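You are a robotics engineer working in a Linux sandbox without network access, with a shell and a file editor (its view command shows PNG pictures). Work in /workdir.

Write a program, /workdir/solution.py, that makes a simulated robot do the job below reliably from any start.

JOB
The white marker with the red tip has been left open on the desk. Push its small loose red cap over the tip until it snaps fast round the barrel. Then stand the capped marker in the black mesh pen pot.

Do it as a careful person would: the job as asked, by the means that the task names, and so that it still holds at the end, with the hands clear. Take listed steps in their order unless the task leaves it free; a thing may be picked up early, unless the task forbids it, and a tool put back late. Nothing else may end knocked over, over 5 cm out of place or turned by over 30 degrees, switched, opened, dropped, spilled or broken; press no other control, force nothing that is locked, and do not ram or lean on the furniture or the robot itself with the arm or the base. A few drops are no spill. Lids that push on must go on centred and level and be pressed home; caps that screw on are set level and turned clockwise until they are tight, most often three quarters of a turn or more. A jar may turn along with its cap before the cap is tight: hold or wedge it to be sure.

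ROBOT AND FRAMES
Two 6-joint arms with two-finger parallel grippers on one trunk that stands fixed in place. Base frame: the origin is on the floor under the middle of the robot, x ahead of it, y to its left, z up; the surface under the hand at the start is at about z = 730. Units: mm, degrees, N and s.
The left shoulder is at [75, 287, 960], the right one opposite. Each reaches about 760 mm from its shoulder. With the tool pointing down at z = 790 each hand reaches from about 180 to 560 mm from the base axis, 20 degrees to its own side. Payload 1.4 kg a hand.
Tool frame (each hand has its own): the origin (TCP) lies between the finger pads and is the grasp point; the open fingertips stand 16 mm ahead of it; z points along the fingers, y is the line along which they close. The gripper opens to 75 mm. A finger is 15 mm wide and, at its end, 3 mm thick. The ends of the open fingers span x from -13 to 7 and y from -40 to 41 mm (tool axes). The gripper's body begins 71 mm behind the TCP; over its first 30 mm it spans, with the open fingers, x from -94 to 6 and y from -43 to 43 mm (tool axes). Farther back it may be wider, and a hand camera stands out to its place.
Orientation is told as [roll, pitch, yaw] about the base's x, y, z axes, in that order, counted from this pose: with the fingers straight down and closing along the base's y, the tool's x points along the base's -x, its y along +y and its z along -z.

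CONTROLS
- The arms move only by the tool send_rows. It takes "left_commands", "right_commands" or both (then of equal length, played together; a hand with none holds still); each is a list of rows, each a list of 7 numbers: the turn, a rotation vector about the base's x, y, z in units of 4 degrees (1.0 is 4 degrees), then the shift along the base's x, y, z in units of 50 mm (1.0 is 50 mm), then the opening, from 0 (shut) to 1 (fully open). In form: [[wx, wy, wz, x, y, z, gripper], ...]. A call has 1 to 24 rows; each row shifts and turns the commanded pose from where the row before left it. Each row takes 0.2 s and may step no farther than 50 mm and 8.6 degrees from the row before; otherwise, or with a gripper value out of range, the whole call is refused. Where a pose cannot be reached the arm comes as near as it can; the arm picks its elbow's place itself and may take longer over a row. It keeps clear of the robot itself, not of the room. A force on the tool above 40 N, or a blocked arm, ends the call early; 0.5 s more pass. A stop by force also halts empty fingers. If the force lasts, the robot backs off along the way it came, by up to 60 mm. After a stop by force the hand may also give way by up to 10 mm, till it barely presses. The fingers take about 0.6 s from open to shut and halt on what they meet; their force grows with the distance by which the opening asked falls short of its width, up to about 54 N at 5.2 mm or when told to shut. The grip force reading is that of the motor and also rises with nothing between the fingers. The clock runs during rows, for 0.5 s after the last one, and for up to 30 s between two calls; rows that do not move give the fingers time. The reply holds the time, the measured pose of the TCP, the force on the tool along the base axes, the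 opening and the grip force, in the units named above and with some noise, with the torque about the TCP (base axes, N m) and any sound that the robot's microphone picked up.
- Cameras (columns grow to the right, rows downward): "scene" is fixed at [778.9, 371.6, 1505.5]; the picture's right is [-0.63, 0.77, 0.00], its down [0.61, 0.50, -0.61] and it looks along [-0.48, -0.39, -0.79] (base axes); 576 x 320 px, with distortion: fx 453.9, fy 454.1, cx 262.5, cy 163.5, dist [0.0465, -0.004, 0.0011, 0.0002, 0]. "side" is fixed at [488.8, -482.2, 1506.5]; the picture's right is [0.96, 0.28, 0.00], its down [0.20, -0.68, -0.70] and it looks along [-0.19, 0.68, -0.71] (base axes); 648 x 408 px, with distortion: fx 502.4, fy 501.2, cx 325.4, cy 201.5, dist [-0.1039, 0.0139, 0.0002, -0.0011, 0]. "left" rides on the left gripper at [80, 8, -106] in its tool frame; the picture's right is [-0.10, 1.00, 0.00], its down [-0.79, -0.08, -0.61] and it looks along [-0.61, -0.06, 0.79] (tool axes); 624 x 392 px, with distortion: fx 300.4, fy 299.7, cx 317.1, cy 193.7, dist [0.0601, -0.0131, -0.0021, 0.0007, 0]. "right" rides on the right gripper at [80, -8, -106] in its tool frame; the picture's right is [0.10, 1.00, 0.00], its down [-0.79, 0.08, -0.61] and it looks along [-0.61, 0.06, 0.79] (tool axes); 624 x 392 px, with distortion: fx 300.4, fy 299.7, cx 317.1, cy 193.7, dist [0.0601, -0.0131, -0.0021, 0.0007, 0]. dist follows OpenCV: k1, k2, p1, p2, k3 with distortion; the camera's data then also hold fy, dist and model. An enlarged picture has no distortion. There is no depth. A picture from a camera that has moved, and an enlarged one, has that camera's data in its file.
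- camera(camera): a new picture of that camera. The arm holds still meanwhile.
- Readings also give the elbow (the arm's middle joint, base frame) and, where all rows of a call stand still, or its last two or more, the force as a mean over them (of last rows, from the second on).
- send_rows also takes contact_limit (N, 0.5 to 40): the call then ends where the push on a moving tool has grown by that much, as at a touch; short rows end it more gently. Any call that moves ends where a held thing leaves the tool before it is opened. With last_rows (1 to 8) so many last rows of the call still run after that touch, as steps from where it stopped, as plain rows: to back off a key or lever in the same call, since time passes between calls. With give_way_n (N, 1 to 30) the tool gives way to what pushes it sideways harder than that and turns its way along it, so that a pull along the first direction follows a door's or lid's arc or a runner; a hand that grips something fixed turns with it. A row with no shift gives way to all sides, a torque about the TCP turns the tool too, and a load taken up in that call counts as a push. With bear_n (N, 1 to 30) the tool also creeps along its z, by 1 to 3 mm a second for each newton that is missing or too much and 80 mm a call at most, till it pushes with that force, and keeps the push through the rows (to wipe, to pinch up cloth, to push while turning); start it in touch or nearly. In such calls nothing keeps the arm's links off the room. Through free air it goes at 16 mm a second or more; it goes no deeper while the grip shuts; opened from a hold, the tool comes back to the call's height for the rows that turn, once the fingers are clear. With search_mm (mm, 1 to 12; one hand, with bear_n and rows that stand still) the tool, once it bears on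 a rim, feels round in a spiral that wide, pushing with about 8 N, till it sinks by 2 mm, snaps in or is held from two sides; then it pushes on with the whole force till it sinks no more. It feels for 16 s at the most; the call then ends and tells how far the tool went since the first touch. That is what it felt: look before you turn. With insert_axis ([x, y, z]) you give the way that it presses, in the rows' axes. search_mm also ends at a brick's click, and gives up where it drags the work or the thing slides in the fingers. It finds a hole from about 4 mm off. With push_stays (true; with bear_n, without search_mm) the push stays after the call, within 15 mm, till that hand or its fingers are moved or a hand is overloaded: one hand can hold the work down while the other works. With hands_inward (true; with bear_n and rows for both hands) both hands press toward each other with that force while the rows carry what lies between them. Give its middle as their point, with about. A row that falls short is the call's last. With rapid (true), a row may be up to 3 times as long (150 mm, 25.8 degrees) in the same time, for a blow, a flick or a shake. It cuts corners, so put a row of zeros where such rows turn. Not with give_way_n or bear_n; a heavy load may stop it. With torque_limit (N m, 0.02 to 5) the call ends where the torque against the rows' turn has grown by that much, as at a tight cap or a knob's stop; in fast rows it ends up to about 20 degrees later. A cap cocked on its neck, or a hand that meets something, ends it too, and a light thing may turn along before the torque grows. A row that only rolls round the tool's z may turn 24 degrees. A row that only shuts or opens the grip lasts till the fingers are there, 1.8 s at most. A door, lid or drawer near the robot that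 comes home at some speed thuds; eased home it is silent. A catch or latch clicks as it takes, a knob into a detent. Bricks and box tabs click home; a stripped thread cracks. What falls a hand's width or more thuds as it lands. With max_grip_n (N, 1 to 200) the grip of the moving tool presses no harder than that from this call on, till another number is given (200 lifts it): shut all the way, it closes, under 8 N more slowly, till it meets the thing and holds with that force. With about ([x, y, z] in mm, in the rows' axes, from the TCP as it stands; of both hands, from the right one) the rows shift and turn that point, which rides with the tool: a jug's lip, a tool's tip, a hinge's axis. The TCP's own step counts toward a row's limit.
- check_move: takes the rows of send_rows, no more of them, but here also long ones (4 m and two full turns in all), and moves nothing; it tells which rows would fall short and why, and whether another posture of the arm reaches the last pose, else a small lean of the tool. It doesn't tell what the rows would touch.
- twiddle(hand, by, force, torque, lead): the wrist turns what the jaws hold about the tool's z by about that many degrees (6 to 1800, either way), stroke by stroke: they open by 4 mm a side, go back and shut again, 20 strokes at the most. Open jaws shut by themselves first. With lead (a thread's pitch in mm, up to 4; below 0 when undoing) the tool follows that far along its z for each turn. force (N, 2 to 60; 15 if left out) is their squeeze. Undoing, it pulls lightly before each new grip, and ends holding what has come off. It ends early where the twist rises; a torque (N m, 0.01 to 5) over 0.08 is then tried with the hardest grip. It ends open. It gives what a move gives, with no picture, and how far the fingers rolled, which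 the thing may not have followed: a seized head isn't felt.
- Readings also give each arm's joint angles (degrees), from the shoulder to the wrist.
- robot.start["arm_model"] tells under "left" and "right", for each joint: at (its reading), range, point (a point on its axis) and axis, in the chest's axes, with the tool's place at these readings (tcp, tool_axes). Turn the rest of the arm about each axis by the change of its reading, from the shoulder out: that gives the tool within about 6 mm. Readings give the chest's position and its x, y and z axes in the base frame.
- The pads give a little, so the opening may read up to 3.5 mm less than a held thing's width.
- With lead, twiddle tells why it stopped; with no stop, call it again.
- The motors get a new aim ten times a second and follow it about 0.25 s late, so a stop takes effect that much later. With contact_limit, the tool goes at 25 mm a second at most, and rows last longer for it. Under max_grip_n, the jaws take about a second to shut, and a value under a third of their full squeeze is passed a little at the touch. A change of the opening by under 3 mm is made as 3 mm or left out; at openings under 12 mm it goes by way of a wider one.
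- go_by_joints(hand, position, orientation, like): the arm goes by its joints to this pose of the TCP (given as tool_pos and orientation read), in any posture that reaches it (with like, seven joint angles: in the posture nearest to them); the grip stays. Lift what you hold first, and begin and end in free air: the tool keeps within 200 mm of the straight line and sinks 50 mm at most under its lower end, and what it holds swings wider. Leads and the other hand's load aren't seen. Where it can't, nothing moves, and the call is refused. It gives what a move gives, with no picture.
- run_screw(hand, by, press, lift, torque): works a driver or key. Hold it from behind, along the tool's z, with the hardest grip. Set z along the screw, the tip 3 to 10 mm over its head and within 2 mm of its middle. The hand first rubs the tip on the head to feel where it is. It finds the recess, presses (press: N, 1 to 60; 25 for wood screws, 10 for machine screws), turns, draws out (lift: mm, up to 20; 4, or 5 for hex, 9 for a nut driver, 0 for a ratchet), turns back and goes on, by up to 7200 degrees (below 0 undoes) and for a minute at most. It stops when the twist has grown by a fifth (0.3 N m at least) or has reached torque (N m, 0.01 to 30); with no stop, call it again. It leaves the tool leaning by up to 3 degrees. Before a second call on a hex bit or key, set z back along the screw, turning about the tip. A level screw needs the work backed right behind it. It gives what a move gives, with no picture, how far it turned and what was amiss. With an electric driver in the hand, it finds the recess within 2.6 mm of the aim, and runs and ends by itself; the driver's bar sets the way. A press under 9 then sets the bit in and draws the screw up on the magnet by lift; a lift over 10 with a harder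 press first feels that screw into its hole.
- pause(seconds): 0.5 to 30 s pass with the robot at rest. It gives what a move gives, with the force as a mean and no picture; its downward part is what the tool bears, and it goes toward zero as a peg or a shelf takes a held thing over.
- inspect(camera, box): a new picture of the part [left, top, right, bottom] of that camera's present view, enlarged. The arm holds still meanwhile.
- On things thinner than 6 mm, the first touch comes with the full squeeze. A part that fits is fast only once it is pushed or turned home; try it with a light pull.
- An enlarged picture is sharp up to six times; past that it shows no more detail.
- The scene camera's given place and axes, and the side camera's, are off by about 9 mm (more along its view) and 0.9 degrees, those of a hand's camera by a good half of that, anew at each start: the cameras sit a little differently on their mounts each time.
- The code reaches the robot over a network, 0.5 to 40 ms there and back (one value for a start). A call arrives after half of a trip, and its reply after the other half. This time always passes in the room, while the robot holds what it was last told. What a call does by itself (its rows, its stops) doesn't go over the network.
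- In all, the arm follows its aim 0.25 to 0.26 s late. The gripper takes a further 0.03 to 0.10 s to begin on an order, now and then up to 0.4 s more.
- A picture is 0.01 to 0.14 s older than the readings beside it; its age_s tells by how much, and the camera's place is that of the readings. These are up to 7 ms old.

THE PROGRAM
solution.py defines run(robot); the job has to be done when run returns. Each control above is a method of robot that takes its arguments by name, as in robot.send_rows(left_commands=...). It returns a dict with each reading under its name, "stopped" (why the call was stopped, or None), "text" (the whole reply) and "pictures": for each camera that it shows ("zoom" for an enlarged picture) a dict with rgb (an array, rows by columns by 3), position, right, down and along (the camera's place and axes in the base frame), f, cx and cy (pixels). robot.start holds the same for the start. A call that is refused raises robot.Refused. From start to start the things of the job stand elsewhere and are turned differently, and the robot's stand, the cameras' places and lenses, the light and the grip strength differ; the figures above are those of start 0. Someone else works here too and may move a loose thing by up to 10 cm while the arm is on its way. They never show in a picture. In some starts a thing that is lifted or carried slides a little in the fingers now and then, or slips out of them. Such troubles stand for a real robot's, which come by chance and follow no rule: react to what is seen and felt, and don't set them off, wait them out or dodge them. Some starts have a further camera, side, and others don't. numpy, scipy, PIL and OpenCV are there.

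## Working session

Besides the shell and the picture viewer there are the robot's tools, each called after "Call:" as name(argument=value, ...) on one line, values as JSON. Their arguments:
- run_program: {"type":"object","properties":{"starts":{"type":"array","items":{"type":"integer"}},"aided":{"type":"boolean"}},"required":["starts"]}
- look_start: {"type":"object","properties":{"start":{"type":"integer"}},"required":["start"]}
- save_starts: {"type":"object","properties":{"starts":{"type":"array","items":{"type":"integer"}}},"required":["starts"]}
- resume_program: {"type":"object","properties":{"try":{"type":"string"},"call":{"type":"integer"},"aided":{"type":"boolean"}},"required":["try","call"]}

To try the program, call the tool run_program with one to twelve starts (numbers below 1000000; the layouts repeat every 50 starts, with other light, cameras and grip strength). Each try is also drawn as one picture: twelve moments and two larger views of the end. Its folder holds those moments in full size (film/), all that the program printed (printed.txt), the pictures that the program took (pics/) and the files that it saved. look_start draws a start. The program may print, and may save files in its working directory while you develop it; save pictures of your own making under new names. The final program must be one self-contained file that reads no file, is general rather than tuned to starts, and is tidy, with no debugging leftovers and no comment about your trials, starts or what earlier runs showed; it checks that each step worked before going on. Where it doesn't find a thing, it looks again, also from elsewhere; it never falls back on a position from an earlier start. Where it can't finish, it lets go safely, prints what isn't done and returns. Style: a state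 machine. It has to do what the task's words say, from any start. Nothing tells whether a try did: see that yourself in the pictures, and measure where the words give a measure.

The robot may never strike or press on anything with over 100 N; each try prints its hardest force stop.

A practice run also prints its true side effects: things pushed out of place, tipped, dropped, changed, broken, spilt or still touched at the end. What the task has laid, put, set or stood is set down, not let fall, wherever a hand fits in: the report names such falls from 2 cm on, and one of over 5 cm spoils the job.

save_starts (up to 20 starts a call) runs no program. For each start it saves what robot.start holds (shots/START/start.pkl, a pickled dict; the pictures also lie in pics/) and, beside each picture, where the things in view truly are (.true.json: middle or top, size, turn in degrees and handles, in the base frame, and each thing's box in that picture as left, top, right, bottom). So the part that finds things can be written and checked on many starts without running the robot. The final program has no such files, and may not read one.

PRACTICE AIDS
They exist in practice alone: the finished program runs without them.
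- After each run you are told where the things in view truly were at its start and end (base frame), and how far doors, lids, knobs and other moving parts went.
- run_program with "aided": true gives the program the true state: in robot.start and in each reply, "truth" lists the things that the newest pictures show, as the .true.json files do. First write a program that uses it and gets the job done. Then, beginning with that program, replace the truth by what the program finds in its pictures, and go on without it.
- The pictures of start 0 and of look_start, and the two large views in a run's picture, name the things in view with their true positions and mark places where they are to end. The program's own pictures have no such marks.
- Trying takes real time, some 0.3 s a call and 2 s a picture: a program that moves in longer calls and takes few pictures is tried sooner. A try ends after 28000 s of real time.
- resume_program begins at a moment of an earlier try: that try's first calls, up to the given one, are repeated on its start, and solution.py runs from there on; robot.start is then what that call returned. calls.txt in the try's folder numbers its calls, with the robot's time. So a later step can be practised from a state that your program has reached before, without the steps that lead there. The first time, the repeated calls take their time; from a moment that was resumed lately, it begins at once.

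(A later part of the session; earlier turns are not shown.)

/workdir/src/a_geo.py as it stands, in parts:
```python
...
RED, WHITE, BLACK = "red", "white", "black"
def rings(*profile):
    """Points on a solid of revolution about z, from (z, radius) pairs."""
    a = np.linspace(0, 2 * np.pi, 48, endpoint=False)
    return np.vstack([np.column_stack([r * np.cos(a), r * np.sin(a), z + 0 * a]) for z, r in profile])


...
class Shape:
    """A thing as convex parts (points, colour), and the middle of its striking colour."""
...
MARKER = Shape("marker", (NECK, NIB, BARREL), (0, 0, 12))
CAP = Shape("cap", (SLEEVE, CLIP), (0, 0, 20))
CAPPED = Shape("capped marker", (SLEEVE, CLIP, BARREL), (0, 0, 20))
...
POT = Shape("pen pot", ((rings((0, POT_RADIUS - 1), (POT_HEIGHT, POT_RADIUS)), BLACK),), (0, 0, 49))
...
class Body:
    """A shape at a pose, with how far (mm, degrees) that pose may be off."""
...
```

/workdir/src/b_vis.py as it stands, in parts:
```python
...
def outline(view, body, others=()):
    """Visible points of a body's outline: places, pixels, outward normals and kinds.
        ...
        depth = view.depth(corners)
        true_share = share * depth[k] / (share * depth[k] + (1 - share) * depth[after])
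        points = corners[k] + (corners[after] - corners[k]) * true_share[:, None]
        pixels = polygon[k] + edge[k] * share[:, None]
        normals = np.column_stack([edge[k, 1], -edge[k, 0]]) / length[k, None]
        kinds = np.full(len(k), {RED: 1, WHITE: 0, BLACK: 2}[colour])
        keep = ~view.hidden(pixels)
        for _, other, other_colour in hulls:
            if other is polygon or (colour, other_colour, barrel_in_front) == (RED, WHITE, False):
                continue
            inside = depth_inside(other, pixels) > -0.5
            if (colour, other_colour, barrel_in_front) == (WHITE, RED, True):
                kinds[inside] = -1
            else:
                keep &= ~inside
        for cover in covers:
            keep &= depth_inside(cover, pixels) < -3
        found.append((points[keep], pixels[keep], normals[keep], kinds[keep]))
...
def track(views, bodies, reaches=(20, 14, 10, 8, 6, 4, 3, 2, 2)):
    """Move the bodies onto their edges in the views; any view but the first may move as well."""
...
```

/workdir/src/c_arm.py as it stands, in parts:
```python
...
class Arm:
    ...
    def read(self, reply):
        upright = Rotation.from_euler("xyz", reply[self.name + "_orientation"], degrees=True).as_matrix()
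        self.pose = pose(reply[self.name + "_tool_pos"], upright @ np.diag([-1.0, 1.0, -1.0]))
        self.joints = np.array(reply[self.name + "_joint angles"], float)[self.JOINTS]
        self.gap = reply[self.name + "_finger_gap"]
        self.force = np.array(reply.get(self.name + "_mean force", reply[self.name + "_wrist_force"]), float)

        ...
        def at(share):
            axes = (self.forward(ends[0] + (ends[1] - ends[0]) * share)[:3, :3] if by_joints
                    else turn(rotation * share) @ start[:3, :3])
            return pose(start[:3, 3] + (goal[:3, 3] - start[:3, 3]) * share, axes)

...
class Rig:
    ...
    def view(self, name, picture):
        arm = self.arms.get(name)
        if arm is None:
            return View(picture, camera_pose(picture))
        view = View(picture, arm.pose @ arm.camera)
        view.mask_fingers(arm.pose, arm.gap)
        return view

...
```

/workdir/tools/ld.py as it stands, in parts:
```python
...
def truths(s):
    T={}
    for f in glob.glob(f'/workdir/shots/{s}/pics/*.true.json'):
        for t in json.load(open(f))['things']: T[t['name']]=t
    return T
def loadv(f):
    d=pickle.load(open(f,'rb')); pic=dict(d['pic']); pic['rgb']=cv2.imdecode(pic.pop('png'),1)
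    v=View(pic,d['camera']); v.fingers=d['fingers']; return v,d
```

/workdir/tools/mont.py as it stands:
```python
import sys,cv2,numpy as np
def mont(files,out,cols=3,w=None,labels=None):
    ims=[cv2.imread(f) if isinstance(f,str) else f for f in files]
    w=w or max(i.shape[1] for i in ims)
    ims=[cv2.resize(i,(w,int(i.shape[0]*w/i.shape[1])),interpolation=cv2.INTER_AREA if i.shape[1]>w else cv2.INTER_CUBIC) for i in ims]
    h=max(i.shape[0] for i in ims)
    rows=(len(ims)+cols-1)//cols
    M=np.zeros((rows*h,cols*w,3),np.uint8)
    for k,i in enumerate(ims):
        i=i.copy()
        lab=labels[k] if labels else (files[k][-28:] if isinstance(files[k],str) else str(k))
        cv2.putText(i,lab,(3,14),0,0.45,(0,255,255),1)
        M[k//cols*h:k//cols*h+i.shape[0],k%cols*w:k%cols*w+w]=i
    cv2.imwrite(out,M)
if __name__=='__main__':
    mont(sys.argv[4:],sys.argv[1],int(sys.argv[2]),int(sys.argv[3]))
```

View /workdir/viz/m.png

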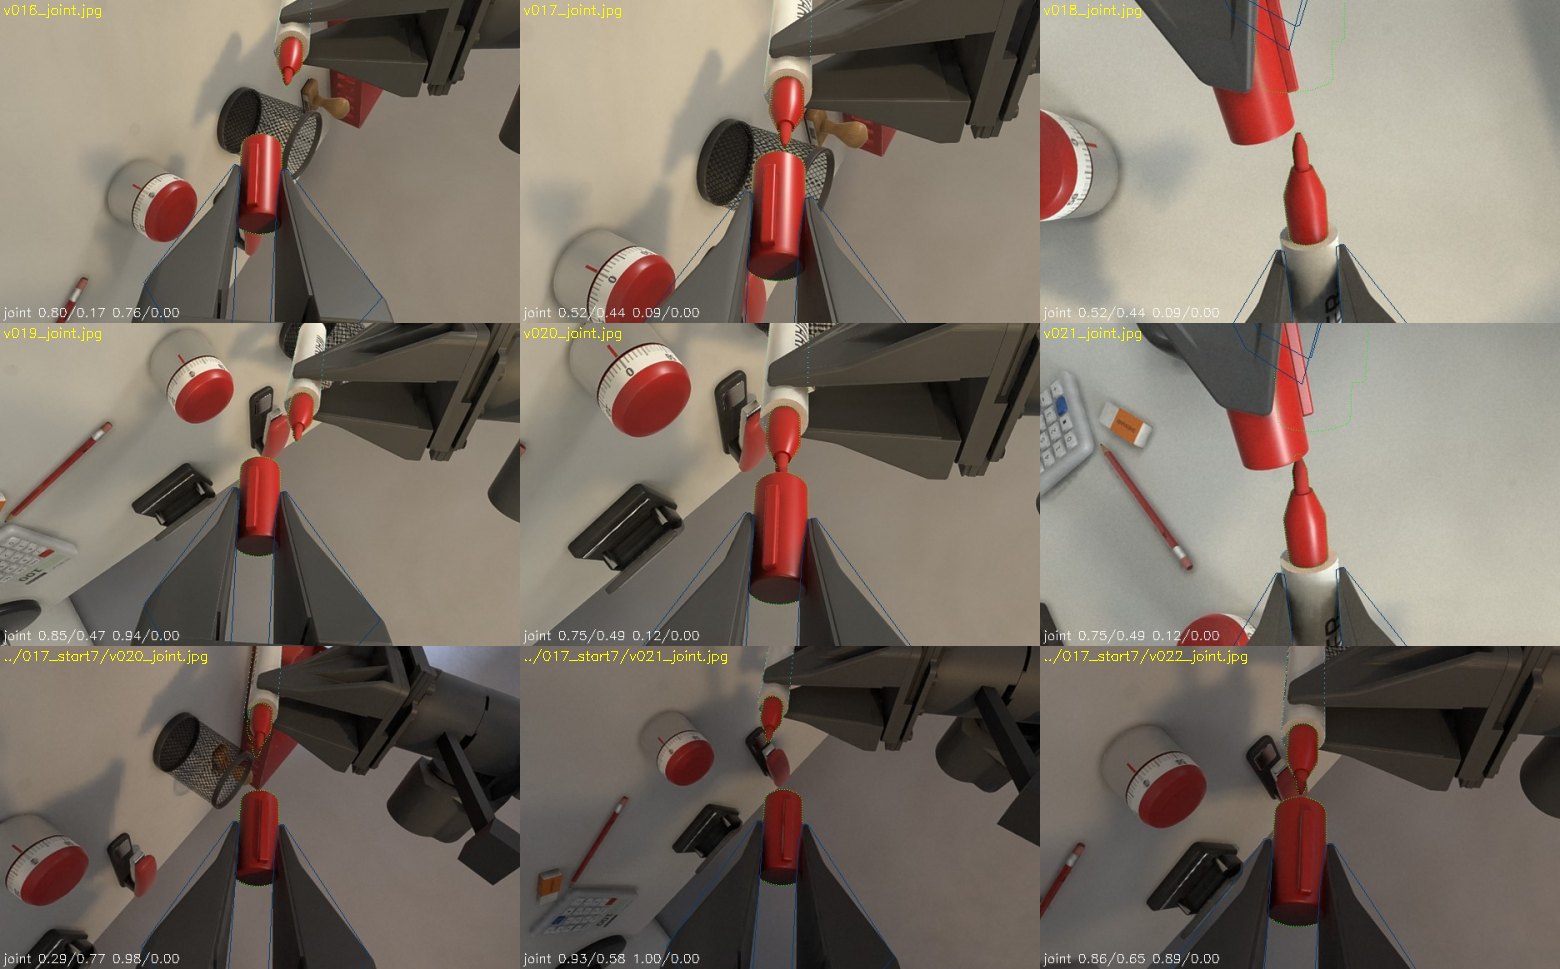

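```bash
cd /workdir; cat tools/ld.py; cat > tools/t10.py <<'E'
exec(open('/workdir/tools/ld.py').read())
import sys
SH={s.name:s for s in (MARKER,CAP,CAPPED,POT)}
def crop(view,bodies,k=3,pad=30):
    im=np.ascontiguousarray(view.raw[...,::-1])
    pts=[outline(view,b,[o for o in bodies if o is not b]) for b in bodies]
    P=np.vstack([p[1][p[3]!=0] for p in pts]); lo=np.maximum(P.min(0)-pad,0).astype(int); hi=(P.max(0)+pad).astype(int)
    c=cv2.resize(im[lo[1]:hi[1],lo[0]:hi[0]],None,fx=k,fy=k,interpolation=cv2.INTER_CUBIC)
    for p in pts:
        for q,kk in zip(p[1],p[3]): cv2.circle(c,tuple(np.rint((q-lo+0.5)*k-0.5).astype(int).tolist()),1,(0,255,0) if kk else (255,255,0),-1)
    return c
if __name__=='__main__':
    ims=[]
    for f in sys.argv[1:]:
        v,bs=loadv(f)
        ims.append(crop(v,bs))
    H=max(i.shape[0] for i in ims)
    cv2.imwrite('/workdir/viz/m.png',np.hstack([np.pad(i,((0,H-i.shape[0]),(0,4),(0,0))) for i in ims]))
E
python3 tools/t10.py runs/017_start6/v016_joint.pkl runs/017_start6/v017_joint.pkl runs/017_start6/v020_joint.pkl
```

```text
import sys,json,pickle,glob,os; sys.path.insert(0,'/workdir/tools'); from mont import mont
for f in sorted(glob.glob('/workdir/src/*.py')): exec(compile(open(f).read(),f,'exec'))
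class Rb: pass
def load(s):
    r=Rb(); r.start=pickle.load(open(f'/workdir/shots/{s}/start.pkl','rb')); return r
def truths(s):
    T={}
    for f in glob.glob(f'/workdir/shots/{s}/pics/*.true.json'):
        for t in json.load(open(f))['things']: T[t['name']]=t
    return T
def loadv(f):
    d=pickle.load(open(f,'rb')); pic=dict(d['pic']); pic['rgb']=cv2.imdecode(pic.pop('png'),1)
    v=View(pic,d['camera']); v.fingers=d['fingers']; return v,dTraceback (most recent call last):
  File "/workdir/tools/t10.py", line 16, in <module>
    ims.append(crop(v,bs))
               ~~~~^^^^^^
  File "/workdir/tools/t10.py", line 6, in crop
    pts=[outline(view,b,[o for o in bodies if o is not b]) for b in bodies]
         ~~~~~~~^^^^^^^^^^^^^^^^^^^^^^^^^^^^^^^^^^^^^^^^^^
  File "/workdir/src/b_vis.py", line 94, in outline
    hulls = [view.hull(place(body.pose, points)) + (colour,) for points, colour in body.shape.parts]
                                                                                   ^^^^^^^^^^
AttributeError: 'str' object has no attribute 'shape'
```

View /workdir/viz/m.png

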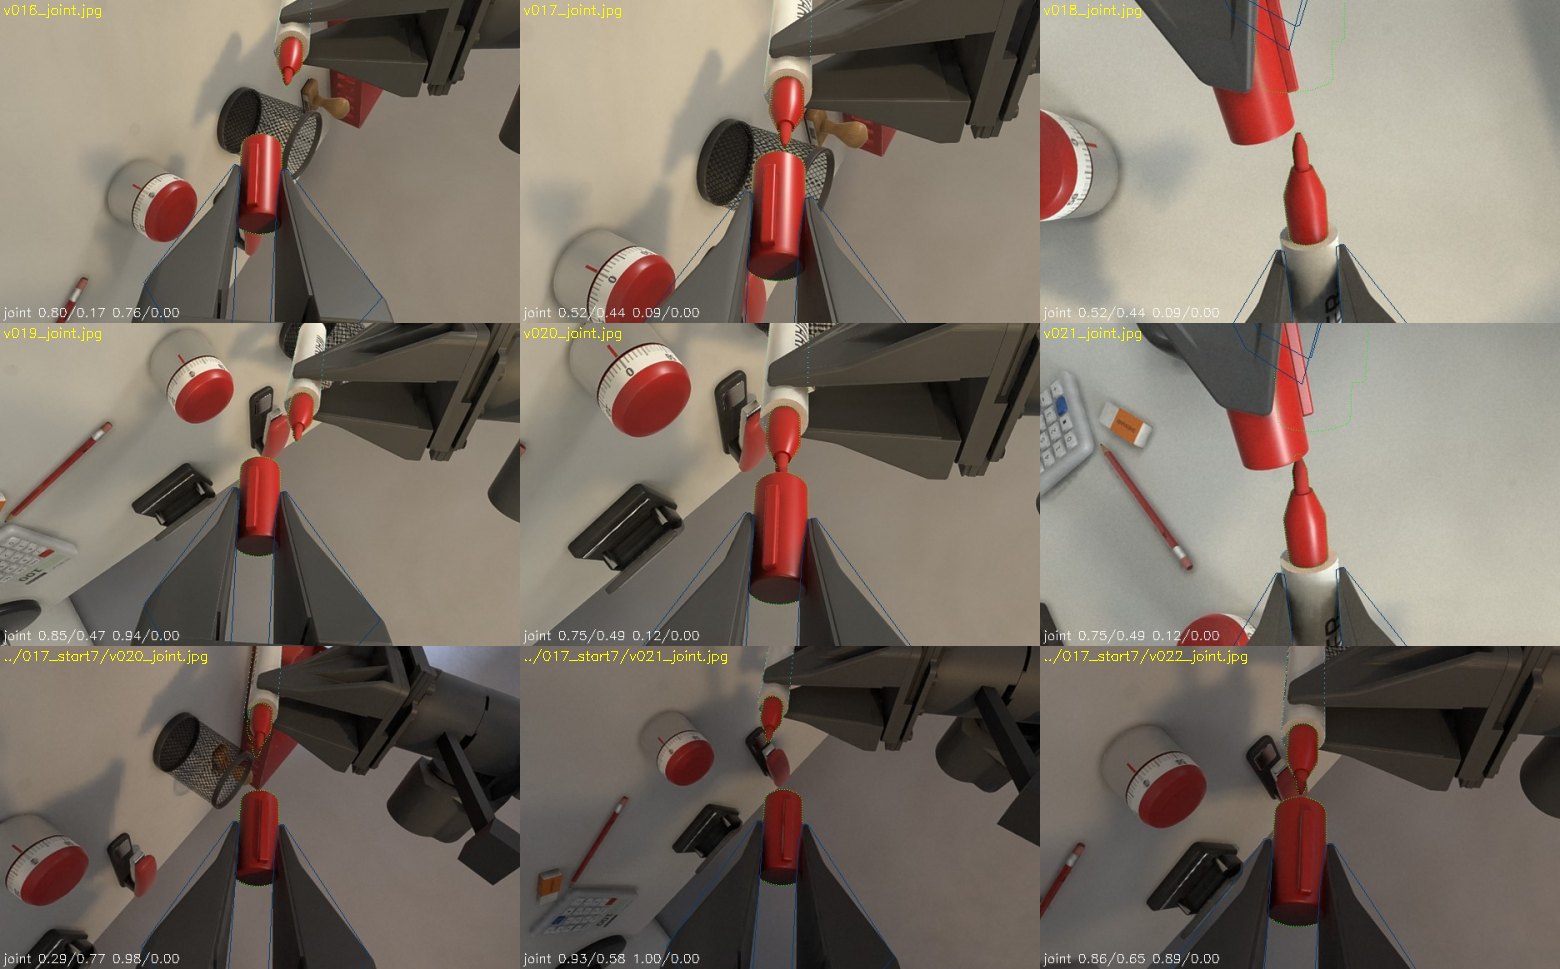

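```bash
cd /workdir; python3 - <<'E'
p='tools/ld.py'; s=open(p).read()
s=s.replace("v.fingers=d['fingers']; return v,d","v.fingers=d['fingers']\n    SH={s.name:s for s in (MARKER,CAP,CAPPED,POT)}\n    return v,[Body(SH[b[0]],b[1],fit=b[2],barrel_fit=b[3]) for b in d['bodies']]")
open(p,'w').write(s)
E
python3 tools/t10.py runs/017_start6/v016_joint.pkl runs/017_start6/v017_joint.pkl runs/017_start6/v020_joint.pkl && echo ok
```

```text
ok
```

View /workdir/viz/m.png

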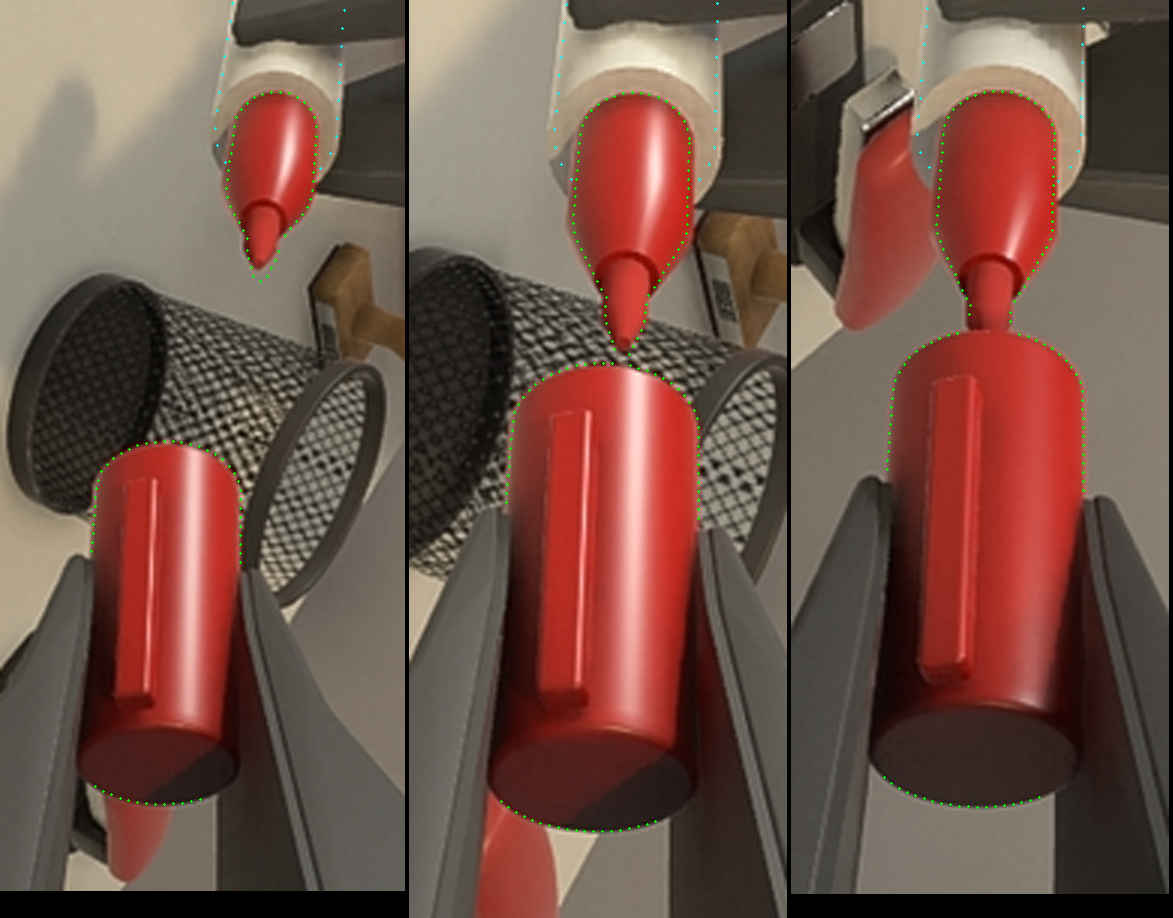

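```bash
cd /workdir/runs; python3 ../tools/mont.py /workdir/viz/m.png 4 400 $(ls 017_start2/v*over.jpg | head -4) $(ls 017_start4/v*over.jpg | head -4) $(ls 017_start5/v*over.jpg | head -3) $(ls 017_start3/v*over.jpg | head -1)  $(ls 017_start3/v*pot.jpg | tail -n +2| head -2) $(ls 017_start7/v*pot.jpg | tail -n +2| head -2); for s in 2 3 4 5 7 8; do echo == $s; sed -n '/== carry_to_pot/,$p' 017_start$s/log.txt | grep -E "^(pot|over|SETB|standing|low)" | cut -c1-130 | head -12; done
```

```text
== 2
standing 0.88 [ 22.  53. 105. -65.  90.  -0.] [ 0.08 -0.03  1.  ]
pot right 0.61 [638.  85. 730.] 0.49 [642.  81. 730.] [0.   0.14 0.99]
over 0.84 0.4 0.26 rear [-14.6  -4.6 125. ] axis [ 0.04 -0.13  0.99] [ 0.07 -0.03  1.  ] skew [-7. 12. -0.]
SETBACK the marker was not seen over the pot
standing 0.88 [ 22.  53. 105. -64.  90.  -0.] [ 0.08 -0.03  1.  ]
pot right 0.47 [640.  78. 748.] 0.77 [640.  79. 749.] [-0.04 -0.01  1.  ]
over 0.93 0.21 0.21 rear [ -9.3   4.8 119.9] axis [ 0.06 -0.05  1.  ] [ 0.08 -0.04  1.  ] skew [-6.  6. 10.]
SETBACK the marker was not seen over the pot
standing 0.88 [ 22.  53. 105. -64.  90.  -0.] [ 0.08 -0.03  1.  ]
pot right 0.53 [678. 102. 730.] 0.52 [666.  96. 735.] [ 0.03 -0.02  1.  ]
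over 0.52 0.29 0.42 rear [-36.7 -20.8 158.3] axis [ 0.01 -0.01  1.  ] [ 0.09 -0.04  1.  ] skew [-5. -6. 27.]
SETBACK the marker was not seen over the pot
== 3
standing 1.0 [ 30.  38. 113. -39.  90.  -0.] [ 0. -0.  1.]
pot right 0.47 [388. 330. 766.] 0.38 [380. 303. 775.] [0.08 0.08 0.99]
pot right 0.44 [390. 412. 748.] 0.4 [384. 459. 741.] [-0.05 -0.01  1.  ]
pot right 0.42 [538. -35. 766.] 0.28 [532. -42. 775.] [-0.04 -0.06  1.  ]
pot right 0.42 [420. 280. 712.] 0.22 [417. 233. 732.] [-0.09  0.11  0.99]
SETBACK the pot is no longer where it was seen
pot side 0.76 [548.  12. 730.] 0.74 [551.   8. 737.] [-0.01  0.03  1.  ]
standing 1.0 [ 31.  38. 114. -42.  90.  -0.] [ 0. -0.  1.]
pot right 0.77 [538.   2. 748.] 0.7 [552.  19. 741.] [-0. -0.  1.]
over 0.98 0.42 0.58 rear [ -6.3  -9.1 106.9] axis [-0.02  0.05  1.  ] [0. 0. 1.] skew [ -8.   6. -14.]
over 0.85 0.21 0.67 rear [  0.1  -3.7 114.2] axis [-0.03  0.05  1.  ] [0.01 0.   1.  ] skew [ -9.   5. -13.]
low [ 0.2 -0.4  5. ] [-2.   0.4  1.6]
== 4
standing 0.75 [ 15.  44. 118. -64.  90.  -0.] [ 0.17 -0.04  0.98]
pot right 0.43 [690. 395. 730.] 0.19 [691. 381. 737.] [-0.04  0.09  0.99]
pot right 0.42 [702. 272. 766.] 0.36 [689. 241. 778.] [0.04 0.1  0.99]
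pot right 0.4 [630. 202. 730.] 0.58 [630. 197. 735.] [ 0.03 -0.07  1.  ]
over 0.63 0.2 0.41 rear [-34.7 -15.2 127.4] axis [0.15 0.01 0.99] [ 0.16 -0.04  0.99] skew [  6.   6. -10.]
SETBACK the marker was not seen over the pot
standing 0.75 [ 15.  44. 118. -64.  90.  -0.] [ 0.17 -0.04  0.98]
pot right 0.4 [598. 342. 748.] 0.28 [604. 364. 747.] [ 0.06 -0.03  1.  ]
pot right 0.39 [640. 185. 730.] 0.6 [630. 177. 734.] [0.03 0.   1.  ]
over 0.47 0.19 0.32 rear [-27.3  -8.6 137.5] axis [ 0.15 -0.05  0.99] [ 0.17 -0.05  0.98] skew [ 6. -4. 11.]
SETBACK the marker was not seen over the pot
standing 0.75 [ 15.  44. 118. -64.  90.  -0.] [ 0.17 -0.04  0.98]
== 5
standing 1.0 [ 29.  28. 135. -54.  90.   0.] [ 0. -0.  1.]
pot right 0.6 [495.  88. 730.] 0.56 [504.  92. 734.] [-0.06  0.05  1.  ]
over 0.48 0.43 0.26 rear [-15.9   2.7 154.6] axis [ 0.   -0.08  1.  ] [0.01 0.   1.  ] skew [-22.  23.  25.]
SETBACK the marker was not seen over the pot
standing 1.0 [ 29.  28. 135. -56.  90.   0.] [-0. -0.  1.]
pot right 0.8 [478.  58. 748.] 0.68 [496.  71. 741.] [-0.02  0.03  1.  ]
over 0.95 0.32 0.35 rear [-15.   -1.9 116.5] axis [-0.02 -0.03  1.  ] [0.01 0.   1.  ] skew [-15.  19.  -3.]
SETBACK the marker was not seen over the pot
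standing 1.0 [ 29.  28. 136. -56.  90.   0.] [-0. -0.  1.]
pot right 0.47 [550. 150. 712.] 0.36 [551. 155. 711.] [ 0.   -0.04  1.  ]
pot right 0.42 [715. 475. 712.] 0.21 [697. 456. 716.] [0.05 0.02 1.  ]
pot right 0.42 [482.  40. 766.] 0.29 [480.  42. 767.] [ 0.05 -0.    1.  ]
== 7
standing 1.0 [ 21.  45. 117. -65.  90.   1.] [ 0. -0.  1.]
pot right 0.48 [672. 280. 730.] 0.12 [638. 231. 760.] [0.11 0.03 0.99]
pot right 0.46 [582.  52. 766.] 0.33 [598.  70. 752.] [-0.01 -0.03  1.  ]
pot right 0.44 [612.  78. 748.] 0.25 [614.  93. 745.] [ 0.07 -0.12  0.99]
pot right 0.44 [592. 285. 730.] 0.31 [590. 286. 743.] [ 0.   -0.04  1.  ]
SETBACK the pot is no longer where it was seen
pot side 0.86 [615.  95. 730.] 0.74 [618.  84. 743.] [-0.01  0.03  1.  ]
standing 1.0 [ 21.  47. 112. -61.  90.   0.] [ 0. -0.  1.]
pot right 0.51 [625.  95. 730.] 0.73 [615.  88. 733.] [0.01 0.04 1.  ]
over 0.93 0.54 0.68 rear [ -1.4  -7.1 133.7] axis [-0.03 -0.05  1.  ] [0.01 0.   1.  ] skew [-4.  0.  7.]
over 0.87 0.61 0.6 rear [  1.4   2.6 113.2] axis [-0.03 -0.04  1.  ] [ 0.01 -0.    1.  ] skew [-4.  1.  8.]
low [-1.2 -0.3  4.3] [-0.9 -0.1  1.3]
== 8
standing 0.88 [  9.  50. 110. -65.  90.   0.] [ 0.09 -0.01  1.  ]
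pot right 0.48 [612. 138. 766.] 0.39 [614. 144. 766.] [-0.02  0.    1.  ]
pot right 0.41 [632. 172. 748.] 0.8 [644. 213. 714.] [0.02 0.05 1.  ]
over 0.88 0.58 0.43 rear [  1.4 -17.7 117.5] axis [ 0.1 -0.   1. ] [ 0.08 -0.02  1.  ] skew [  3.   6. -31.]
SETBACK something holds the left hand up
standing 0.88 [  9.  50. 110. -65.  90.   1.] [ 0.09 -0.01  1.  ]
pot right 0.44 [652. 222. 712.] 0.83 [647. 211. 719.] [0.01 0.05 1.  ]
over 0.9 0.62 0.66 rear [ -5.3 -16.9 117.5] axis [ 0.14 -0.02  0.99] [ 0.09 -0.02  1.  ] skew [  5.   4. -28.]
over 0.89 0.96 0.57 rear [ -7.    0.4 111.9] axis [ 0.15 -0.02  0.99] [ 0.09 -0.02  1.  ] skew [  6.   3. -29.]
low [-0.4 -0.5  4.3] [-1.  -0.4  1.8]
low [-0.4  0.8  1.2] [ 0.  -0.4  2.6]
low [-0.5  0.5 -0.5] [-0.8 -0.4  2.2]
```

View /workdir/viz/m.png

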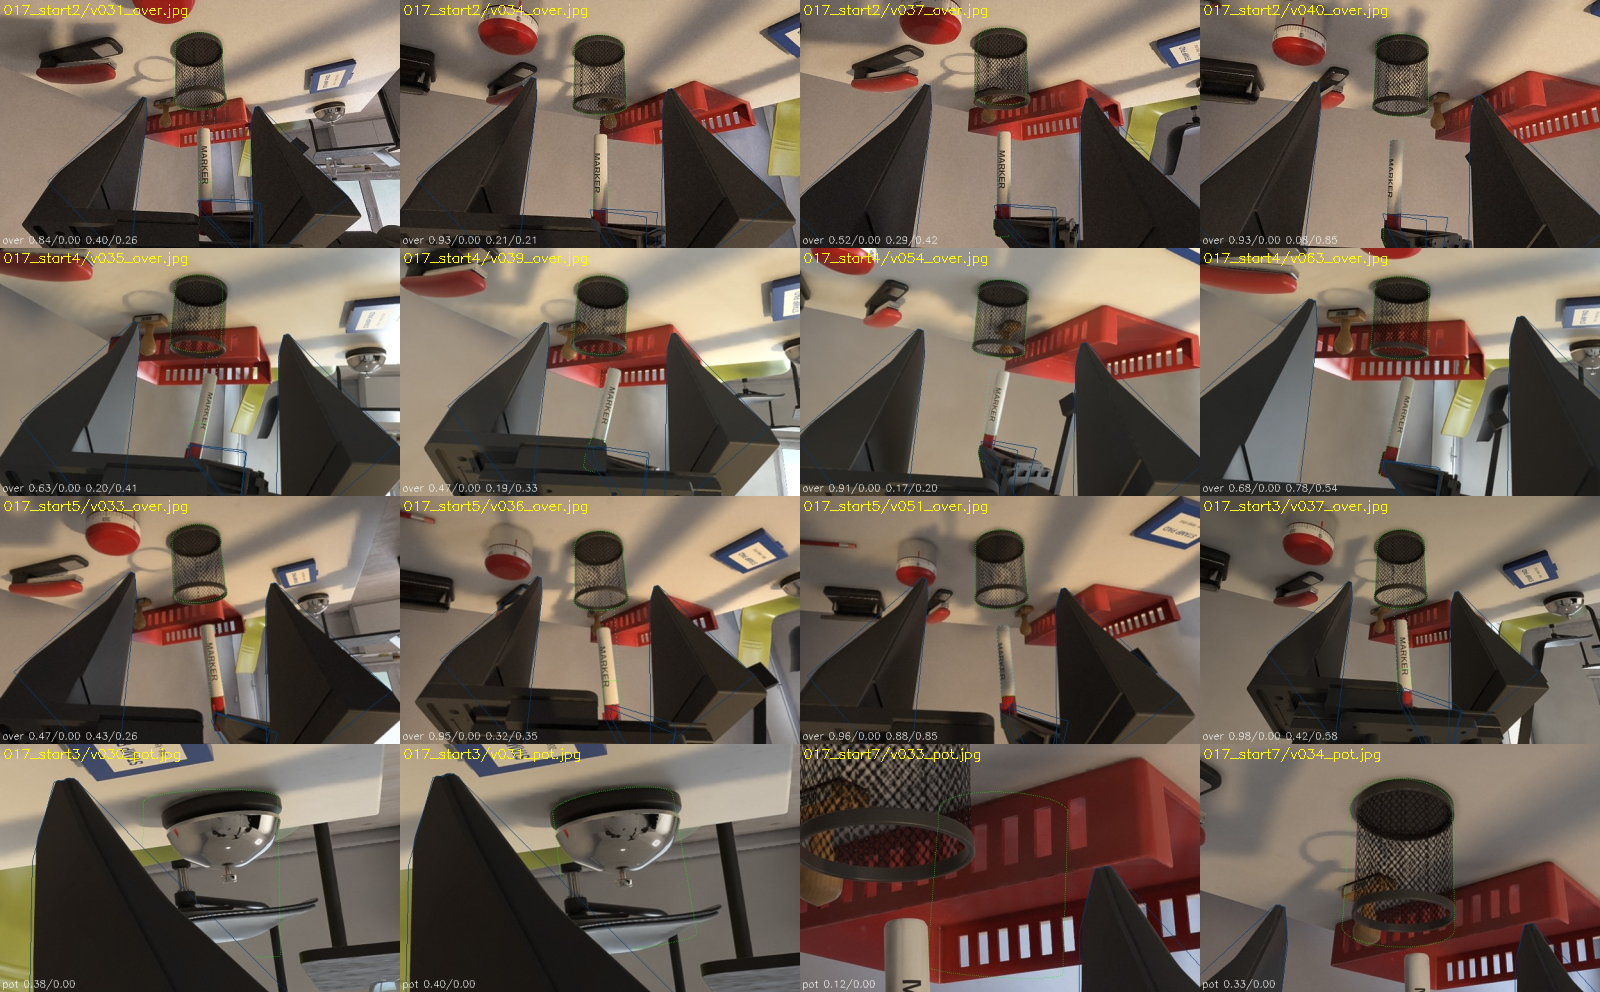

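```bash
cd /workdir/runs; sed -n '1,/== take_marker/p' 017_start5/log.txt | grep -E "^(sight|SETB|recog|grip)" | cut -c1-150 | head -9; echo; sed -n '/== take_capped/,/== carry/p' 017_start9/log.txt | cut -c1-200; sed -n 1,3p 017_start8/calls.txt | cut -c1-300; python3 ../tools/mont.py /workdir/viz/m.png 4 400 $(ls 017_start5/v*.jpg | sed -n '4,9p') $(ls 017_start9/v*.jpg | sed -n '27,36p')
```

```text
recognise marker [302.  43. 744.] ['0.97/0.90', '0.40/0.00', '0.38/0.02', '0.23/0.13'] [-1.   -0.03  0.  ]
recognise cap [ 430. -111.  744.] ['0.71/0.00', '0.69/0.00', '0.64/0.00', '0.27/0.00'] [0. 0. 1.]
grip 1.0 (array([-0.94,  0.34,  0.  ]), 20)
sight cap 0.56 0.0 moved [ 6.8 -6.  26.6] 8.8 in tool [  1.   -3.6 134.4] [-0.2  -0.02 -0.98]
SETBACK the cap is no longer where it was seen
recognise cap [ 430. -111.  744.] ['0.75/0.00', '0.75/0.00', '0.63/0.00', '0.75/0.00'] [-0.81  0.58  0.06]
grip 0.59 (array([ 0.81, -0.58, -0.06]), -30)
sight cap 0.19 0.0 moved [-5.3  9.9 32.1] 0.8 in tool [-27.1  -4.  103.5] [-0.86 -0.01 -0.51]
SETBACK the cap is no longer where it was seen

== take_capped 112.0
grip 1.0 (array([-0.77, -0.64, -0.  ]), -20)
sight capped marker 0.97 0.69 moved [-5.2 -5.   1.6] 0.9 in tool [-12.5  -0.7 133.6] [-0.94  0.01 -0.33]
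sight capped marker 0.98 0.7 moved [ 1.9 -1.   0.5] 0.1 in tool [ 0.5  1.  81.7] [-0.94 -0.   -0.33]
sight capped marker 0.99 0.15 moved [ 2.3 -0.4  0.1] 1.3 in tool [14.  -2.8 35.9] [-0.93  0.   -0.36]
sight capped marker 0.97 0.12 moved [ 0.6 -0.4  0.8] 1.5 in tool [22.2  0.1 18.1] [-0.95 -0.01 -0.32]
gap 20.4 51.3 miss [-0.7 -0.2  0.4] 1.8 F [-0.61  1.58  4.33]
STOP stopped in row 7 (left hand): the held thing left the tool; the commanded pose is now the measured one
SETBACK the capped marker slipped out of the fingers
== recover 130.8
== choose 133.9
== take_capped 133.9
recognise capped marker [308. 142. 744.] ['0.95/0.00', '0.96/0.50', '0.80/0.65', '0.97/0.04'] [0.76 0.65 0.02]
grip 1.0 (array([-0.76, -0.65, -0.02]), -20)
sight capped marker 0.98 0.49 moved [ 1.4  0.5 -3. ] 0.8 in tool [-20.8   3.8 138.3] [-0.94  0.01 -0.34]
sight capped marker 0.99 0.02 moved [ 2.7 -0.2  2.4] 0.4 in tool [ 3.1 -0.2 77.6] [-0.94  0.01 -0.33]
sight capped marker 0.99 0.02 moved [ 1.9 -1.2  1.1] 0.7 in tool [16.1 -3.7 35.4] [-0.94  0.01 -0.33]
sight capped marker 0.95 0.5 moved [ 0.9 -1.3  1.3] 1.6 in tool [21.2 -4.2 17.2] [-0.95 -0.01 -0.32]
sight capped marker 0.97 0.31 moved [ 0.6 -0.8  0.1] 0.3 in tool [20.9 -4.4 18. ] [-0.93  0.   -0.36]
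sight capped marker 0.95 0.04 moved [ 1.  -0.7 -0.2] 0.1 in tool [20.9 -4.2 17.7] [-0.94  0.   -0.35]
gap 20.1 51.2 miss [-1.5 -4.  -0.6] 4.0 F [-1.6   5.39  8.76]
SETBACK the left arm fell short of its aim
== recover 154.3
== choose 155.9
== carry_to_pot 155.9
1 0.9 s inspect
2 1.3 s inspect
3 2.7 s inspect
```

View /workdir/viz/m.png

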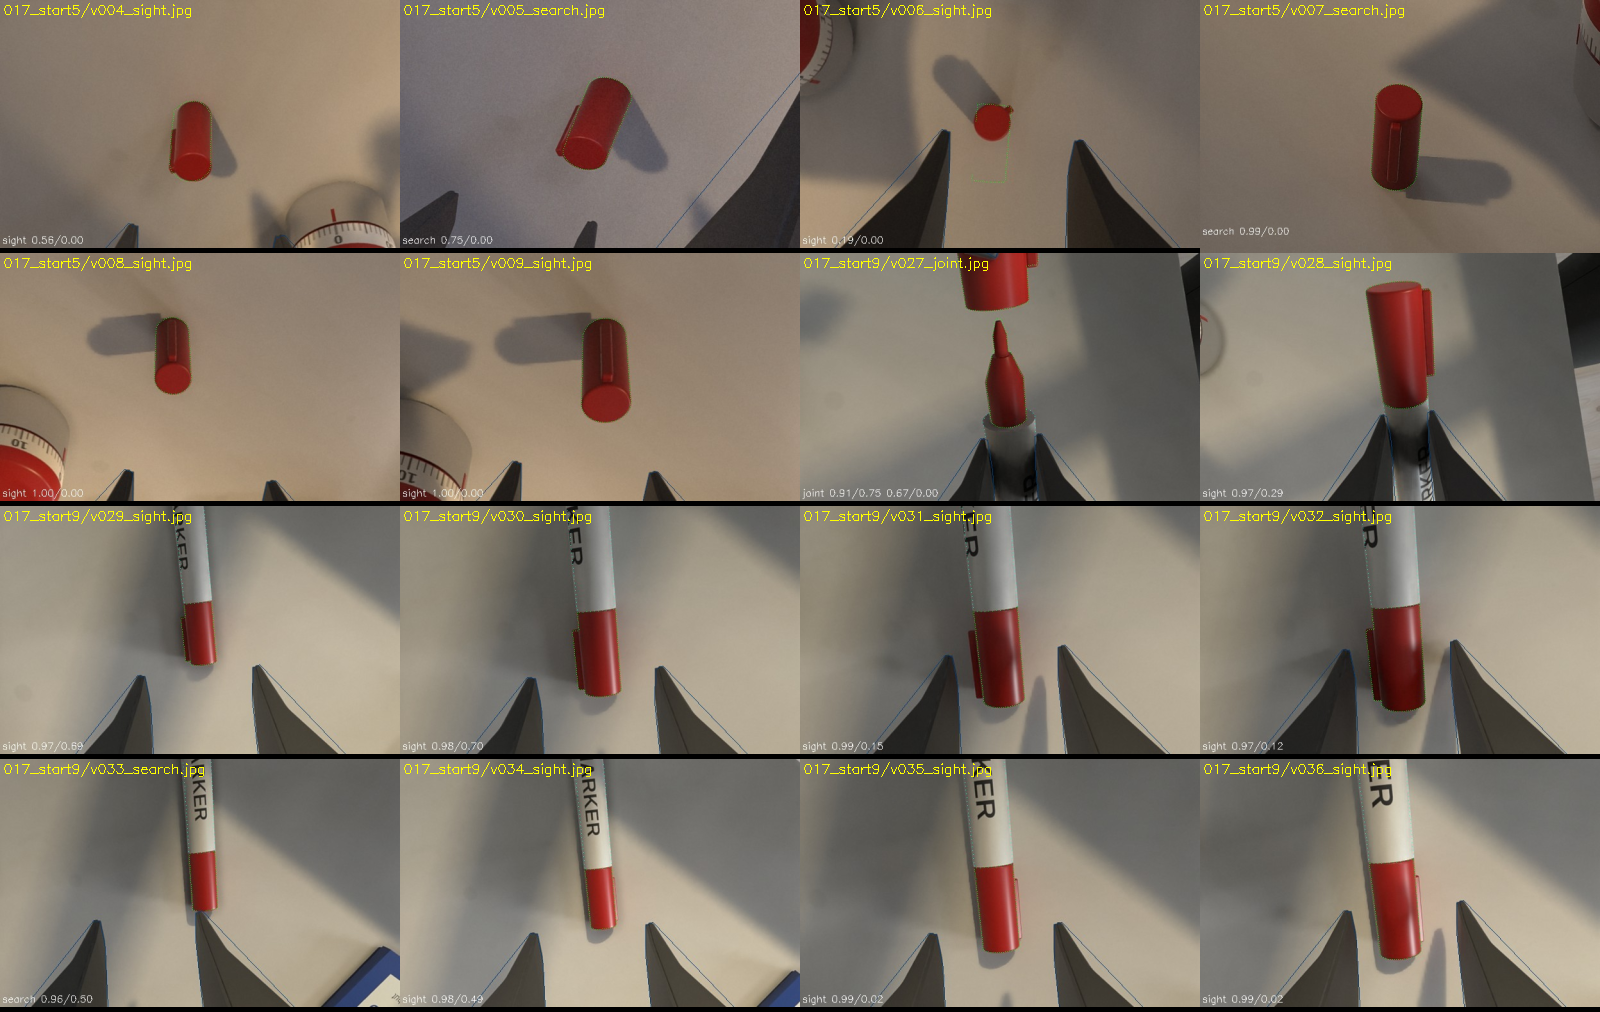

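```bash
cd /workdir; python3 - <<'E'
p='src/b_vis.py'; s=open(p).read()
s=s.replace('''            if other is polygon or (colour, other_colour, barrel_in_front) == (RED, WHITE, False):
''','''            if other is polygon or colour == BLACK or (colour, other_colour, barrel_in_front) == (RED, WHITE, False):
''')
open(p,'w').write(s)
E
cat > tools/t11.py <<'E'
exec(open('/workdir/tools/ld.py').read())
import itertools
note=lambda *a:None
fs=sorted(glob.glob('/workdir/runs/01[67]*/v*_pot.pkl'))
data=[(f,)+loadv(f) for f in fs]
good=[d for d in data if d[2][0].fit>0.7]
print(len(data),len(good))
def mk(rim,foot,r0,r1,H=98): return Shape('pen pot',((rings((H-rim,r1),(H,r1)),BLACK),(rings((0,r0),(foot,r0)),BLACK)),(0,0,49))
for prm in [(6,8,39,40),(4,8,39,40),(5,8,39,40),(7,8,39,40),(5,6,39,40),(5,10,39,40),(5,8,40,40),(5,8,39.5,40.5),(5,8,39,40,97),(5,8,39,40,99),(5,8,39,40,100)]:
    S=mk(*prm); R=[]
    for f,v,bs in good[:16]:
        b=Body(S,bs[0].pose,(25.,3.)); track([v],[b],(6,4,3,2,2)); R.append(b.fit)
    print(prm,np.mean(R).round(3),np.min(R).round(2))
E
python3 tools/t11.py
```

```text
67 23
(6, 8, 39, 40) 0.648 0.56
(4, 8, 39, 40) 0.678 0.6
(5, 8, 39, 40) 0.695 0.6
(7, 8, 39, 40) 0.659 0.52
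(5, 6, 39, 40) 0.634 0.47
(5, 10, 39, 40) 0.703 0.61
(5, 8, 40, 40) 0.668 0.58
(5, 8, 39.5, 40.5) 0.724 0.59
(5, 8, 39, 40, 97) 0.72 0.61
(5, 8, 39, 40, 99) 0.614 0.52
(5, 8, 39, 40, 100) 0.576 0.47
```

```bash
cd /workdir; cat > tools/t11.py <<'E'
exec(open('/workdir/tools/ld.py').read())
import itertools,time
note=lambda *a:None
fs=sorted(glob.glob('/workdir/runs/01[67]*/v*_pot.pkl'))
data=[(f,)+loadv(f) for f in fs]
good=[d for d in data if d[2][0].fit>0.7]
def mk(rim,foot,r0,r1,H=98): return Shape('pen pot',((rings((H-rim,r1),(H,r1)),BLACK),(rings((0,r0),(foot,r0)),BLACK)),(0,0,49))
def ev(prm):
    S=mk(*prm); R=[]
    for f,v,bs in good[:12]:
        b=Body(S,bs[0].pose,(25.,3.)); track([v],[b],(6,4,3,2,2)); R.append(b.fit)
    return np.mean(R)
p=np.array([5,9,39.5,40.5,97.5]); best=ev(p)
for it in range(2):
    for k,st in ((0,.5),(1,1),(2,.4),(4,.7)):
        for sg in (1,-1):
            while True:
                q=p.copy(); q[k]+=sg*st; e=ev(q)
                if e>best: p,best=q,e
                else: break
print(p,best)
S=mk(*p)
exec(open('/workdir/tools/t10.py').read().split('import sys')[1].split("if __name__")[0])
ims=[]
for f,v,bs in good[0:20:7]:
    b=Body(S,bs[0].pose,(25.,3.)); track([v],[b],(6,4,3,2,2)); ims.append(crop(v,[b],2,10)); print(b.fit,b.at(0).round(),bs[0].at(0).round())
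H=max(i.shape[0] for i in ims)
cv2.imwrite('/workdir/viz/m.png',np.hstack([np.pad(i,((0,H-i.shape[0]),(0,4),(0,0))) for i in ims]))
E
python3 tools/t11.py
```

```text
[ 4.5  9.  39.5 40.5 96.1] 0.7463175864450511
0.648876404494382 [477. 126. 733.] [478. 125. 731.]
0.7606060606060606 [607. 155. 724.] [608. 156. 721.]
0.7872340425531915 [606.  53. 709.] [607.  54. 705.]
```

View /workdir/viz/m.png

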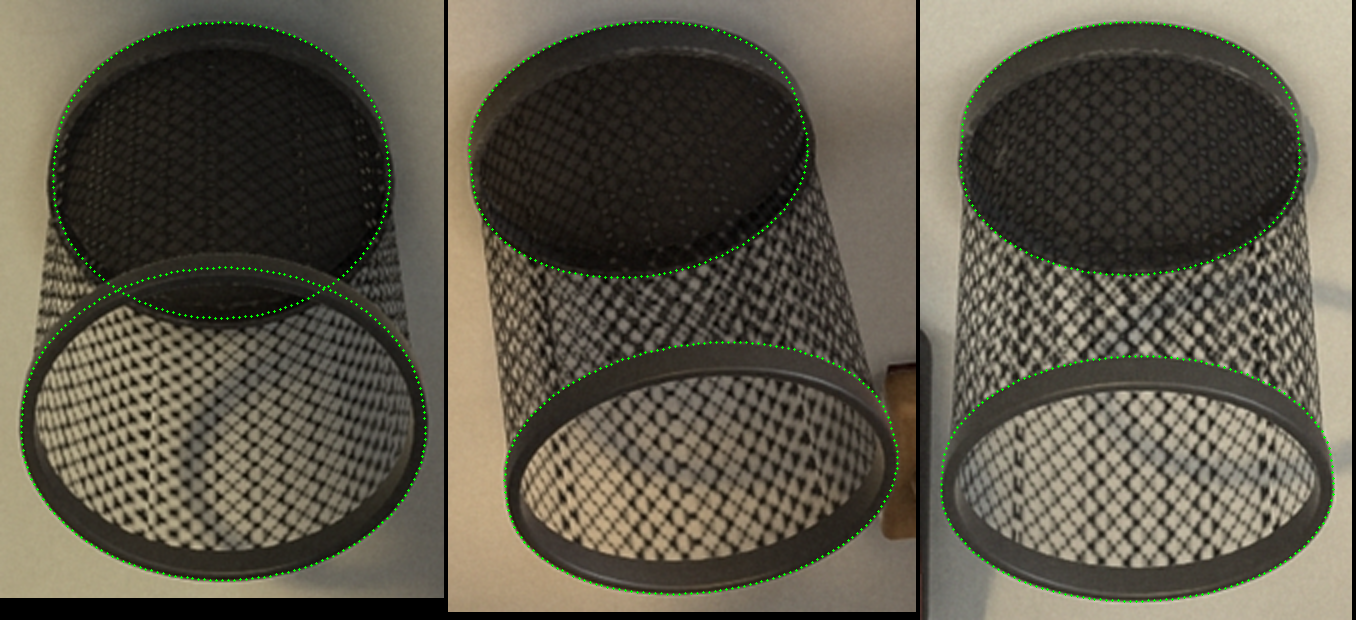

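```bash
cd /workdir; cat > tools/t11.py <<'E'
exec(open('/workdir/tools/ld.py').read())
import itertools,time
note=lambda *a:None
print(truths(1)['pen pot'])
fs=sorted(glob.glob('/workdir/runs/01[67]*/v*_pot.pkl'))
data=[(f,)+loadv(f) for f in fs]
good=[d for d in data if d[2][0].fit>0.7]
def mk(rim,foot,r0,r1,H,z0): return Shape('pen pot',((rings((H-rim,r1),(H,r1)),BLACK),(rings((z0,r0),(foot,r0)),BLACK)),(0,0,49))
def ev(prm):
    S=mk(*prm); R=[]
    for f,v,bs in good[:12]:
        b=Body(S,bs[0].pose,(25.,3.)); track([v],[b],(6,4,3,2,2)); R.append(b.fit)
    return np.mean(R)
for p in ([4.5,9,39.5,40.5,96.1,0],[4.5,9,40.5,40.5,97,1],[4.5,10,40.5,40.5,97,1],[4.5,11,40.5,40.5,97,1],[4.5,10,40,40,97,1],[4.5,10,40.2,40.5,97,1],[5,10,40.5,40.5,98,1],[5,11,40.5,40.5,97,2]):
    print(p,ev(p).round(3))
E
python3 tools/t11.py
```

```text
{'name': 'pen pot', 'centre': [478.0, 136.0, 779.0], 'size': [80.0, 80.0, 98.0], 'yaw': 18.0, 'tilt': 0, 'foot_top_z': [730.0, 828.0], 'box': [290, 151, 353, 236]}
[4.5, 9, 39.5, 40.5, 96.1, 0] 0.746
[4.5, 9, 40.5, 40.5, 97, 1] 0.798
[4.5, 10, 40.5, 40.5, 97, 1] 0.761
[4.5, 11, 40.5, 40.5, 97, 1] 0.745
[4.5, 10, 40, 40, 97, 1] 0.714
[4.5, 10, 40.2, 40.5, 97, 1] 0.771
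[5, 10, 40.5, 40.5, 98, 1] 0.777
[5, 11, 40.5, 40.5, 97, 2] 0.764
```

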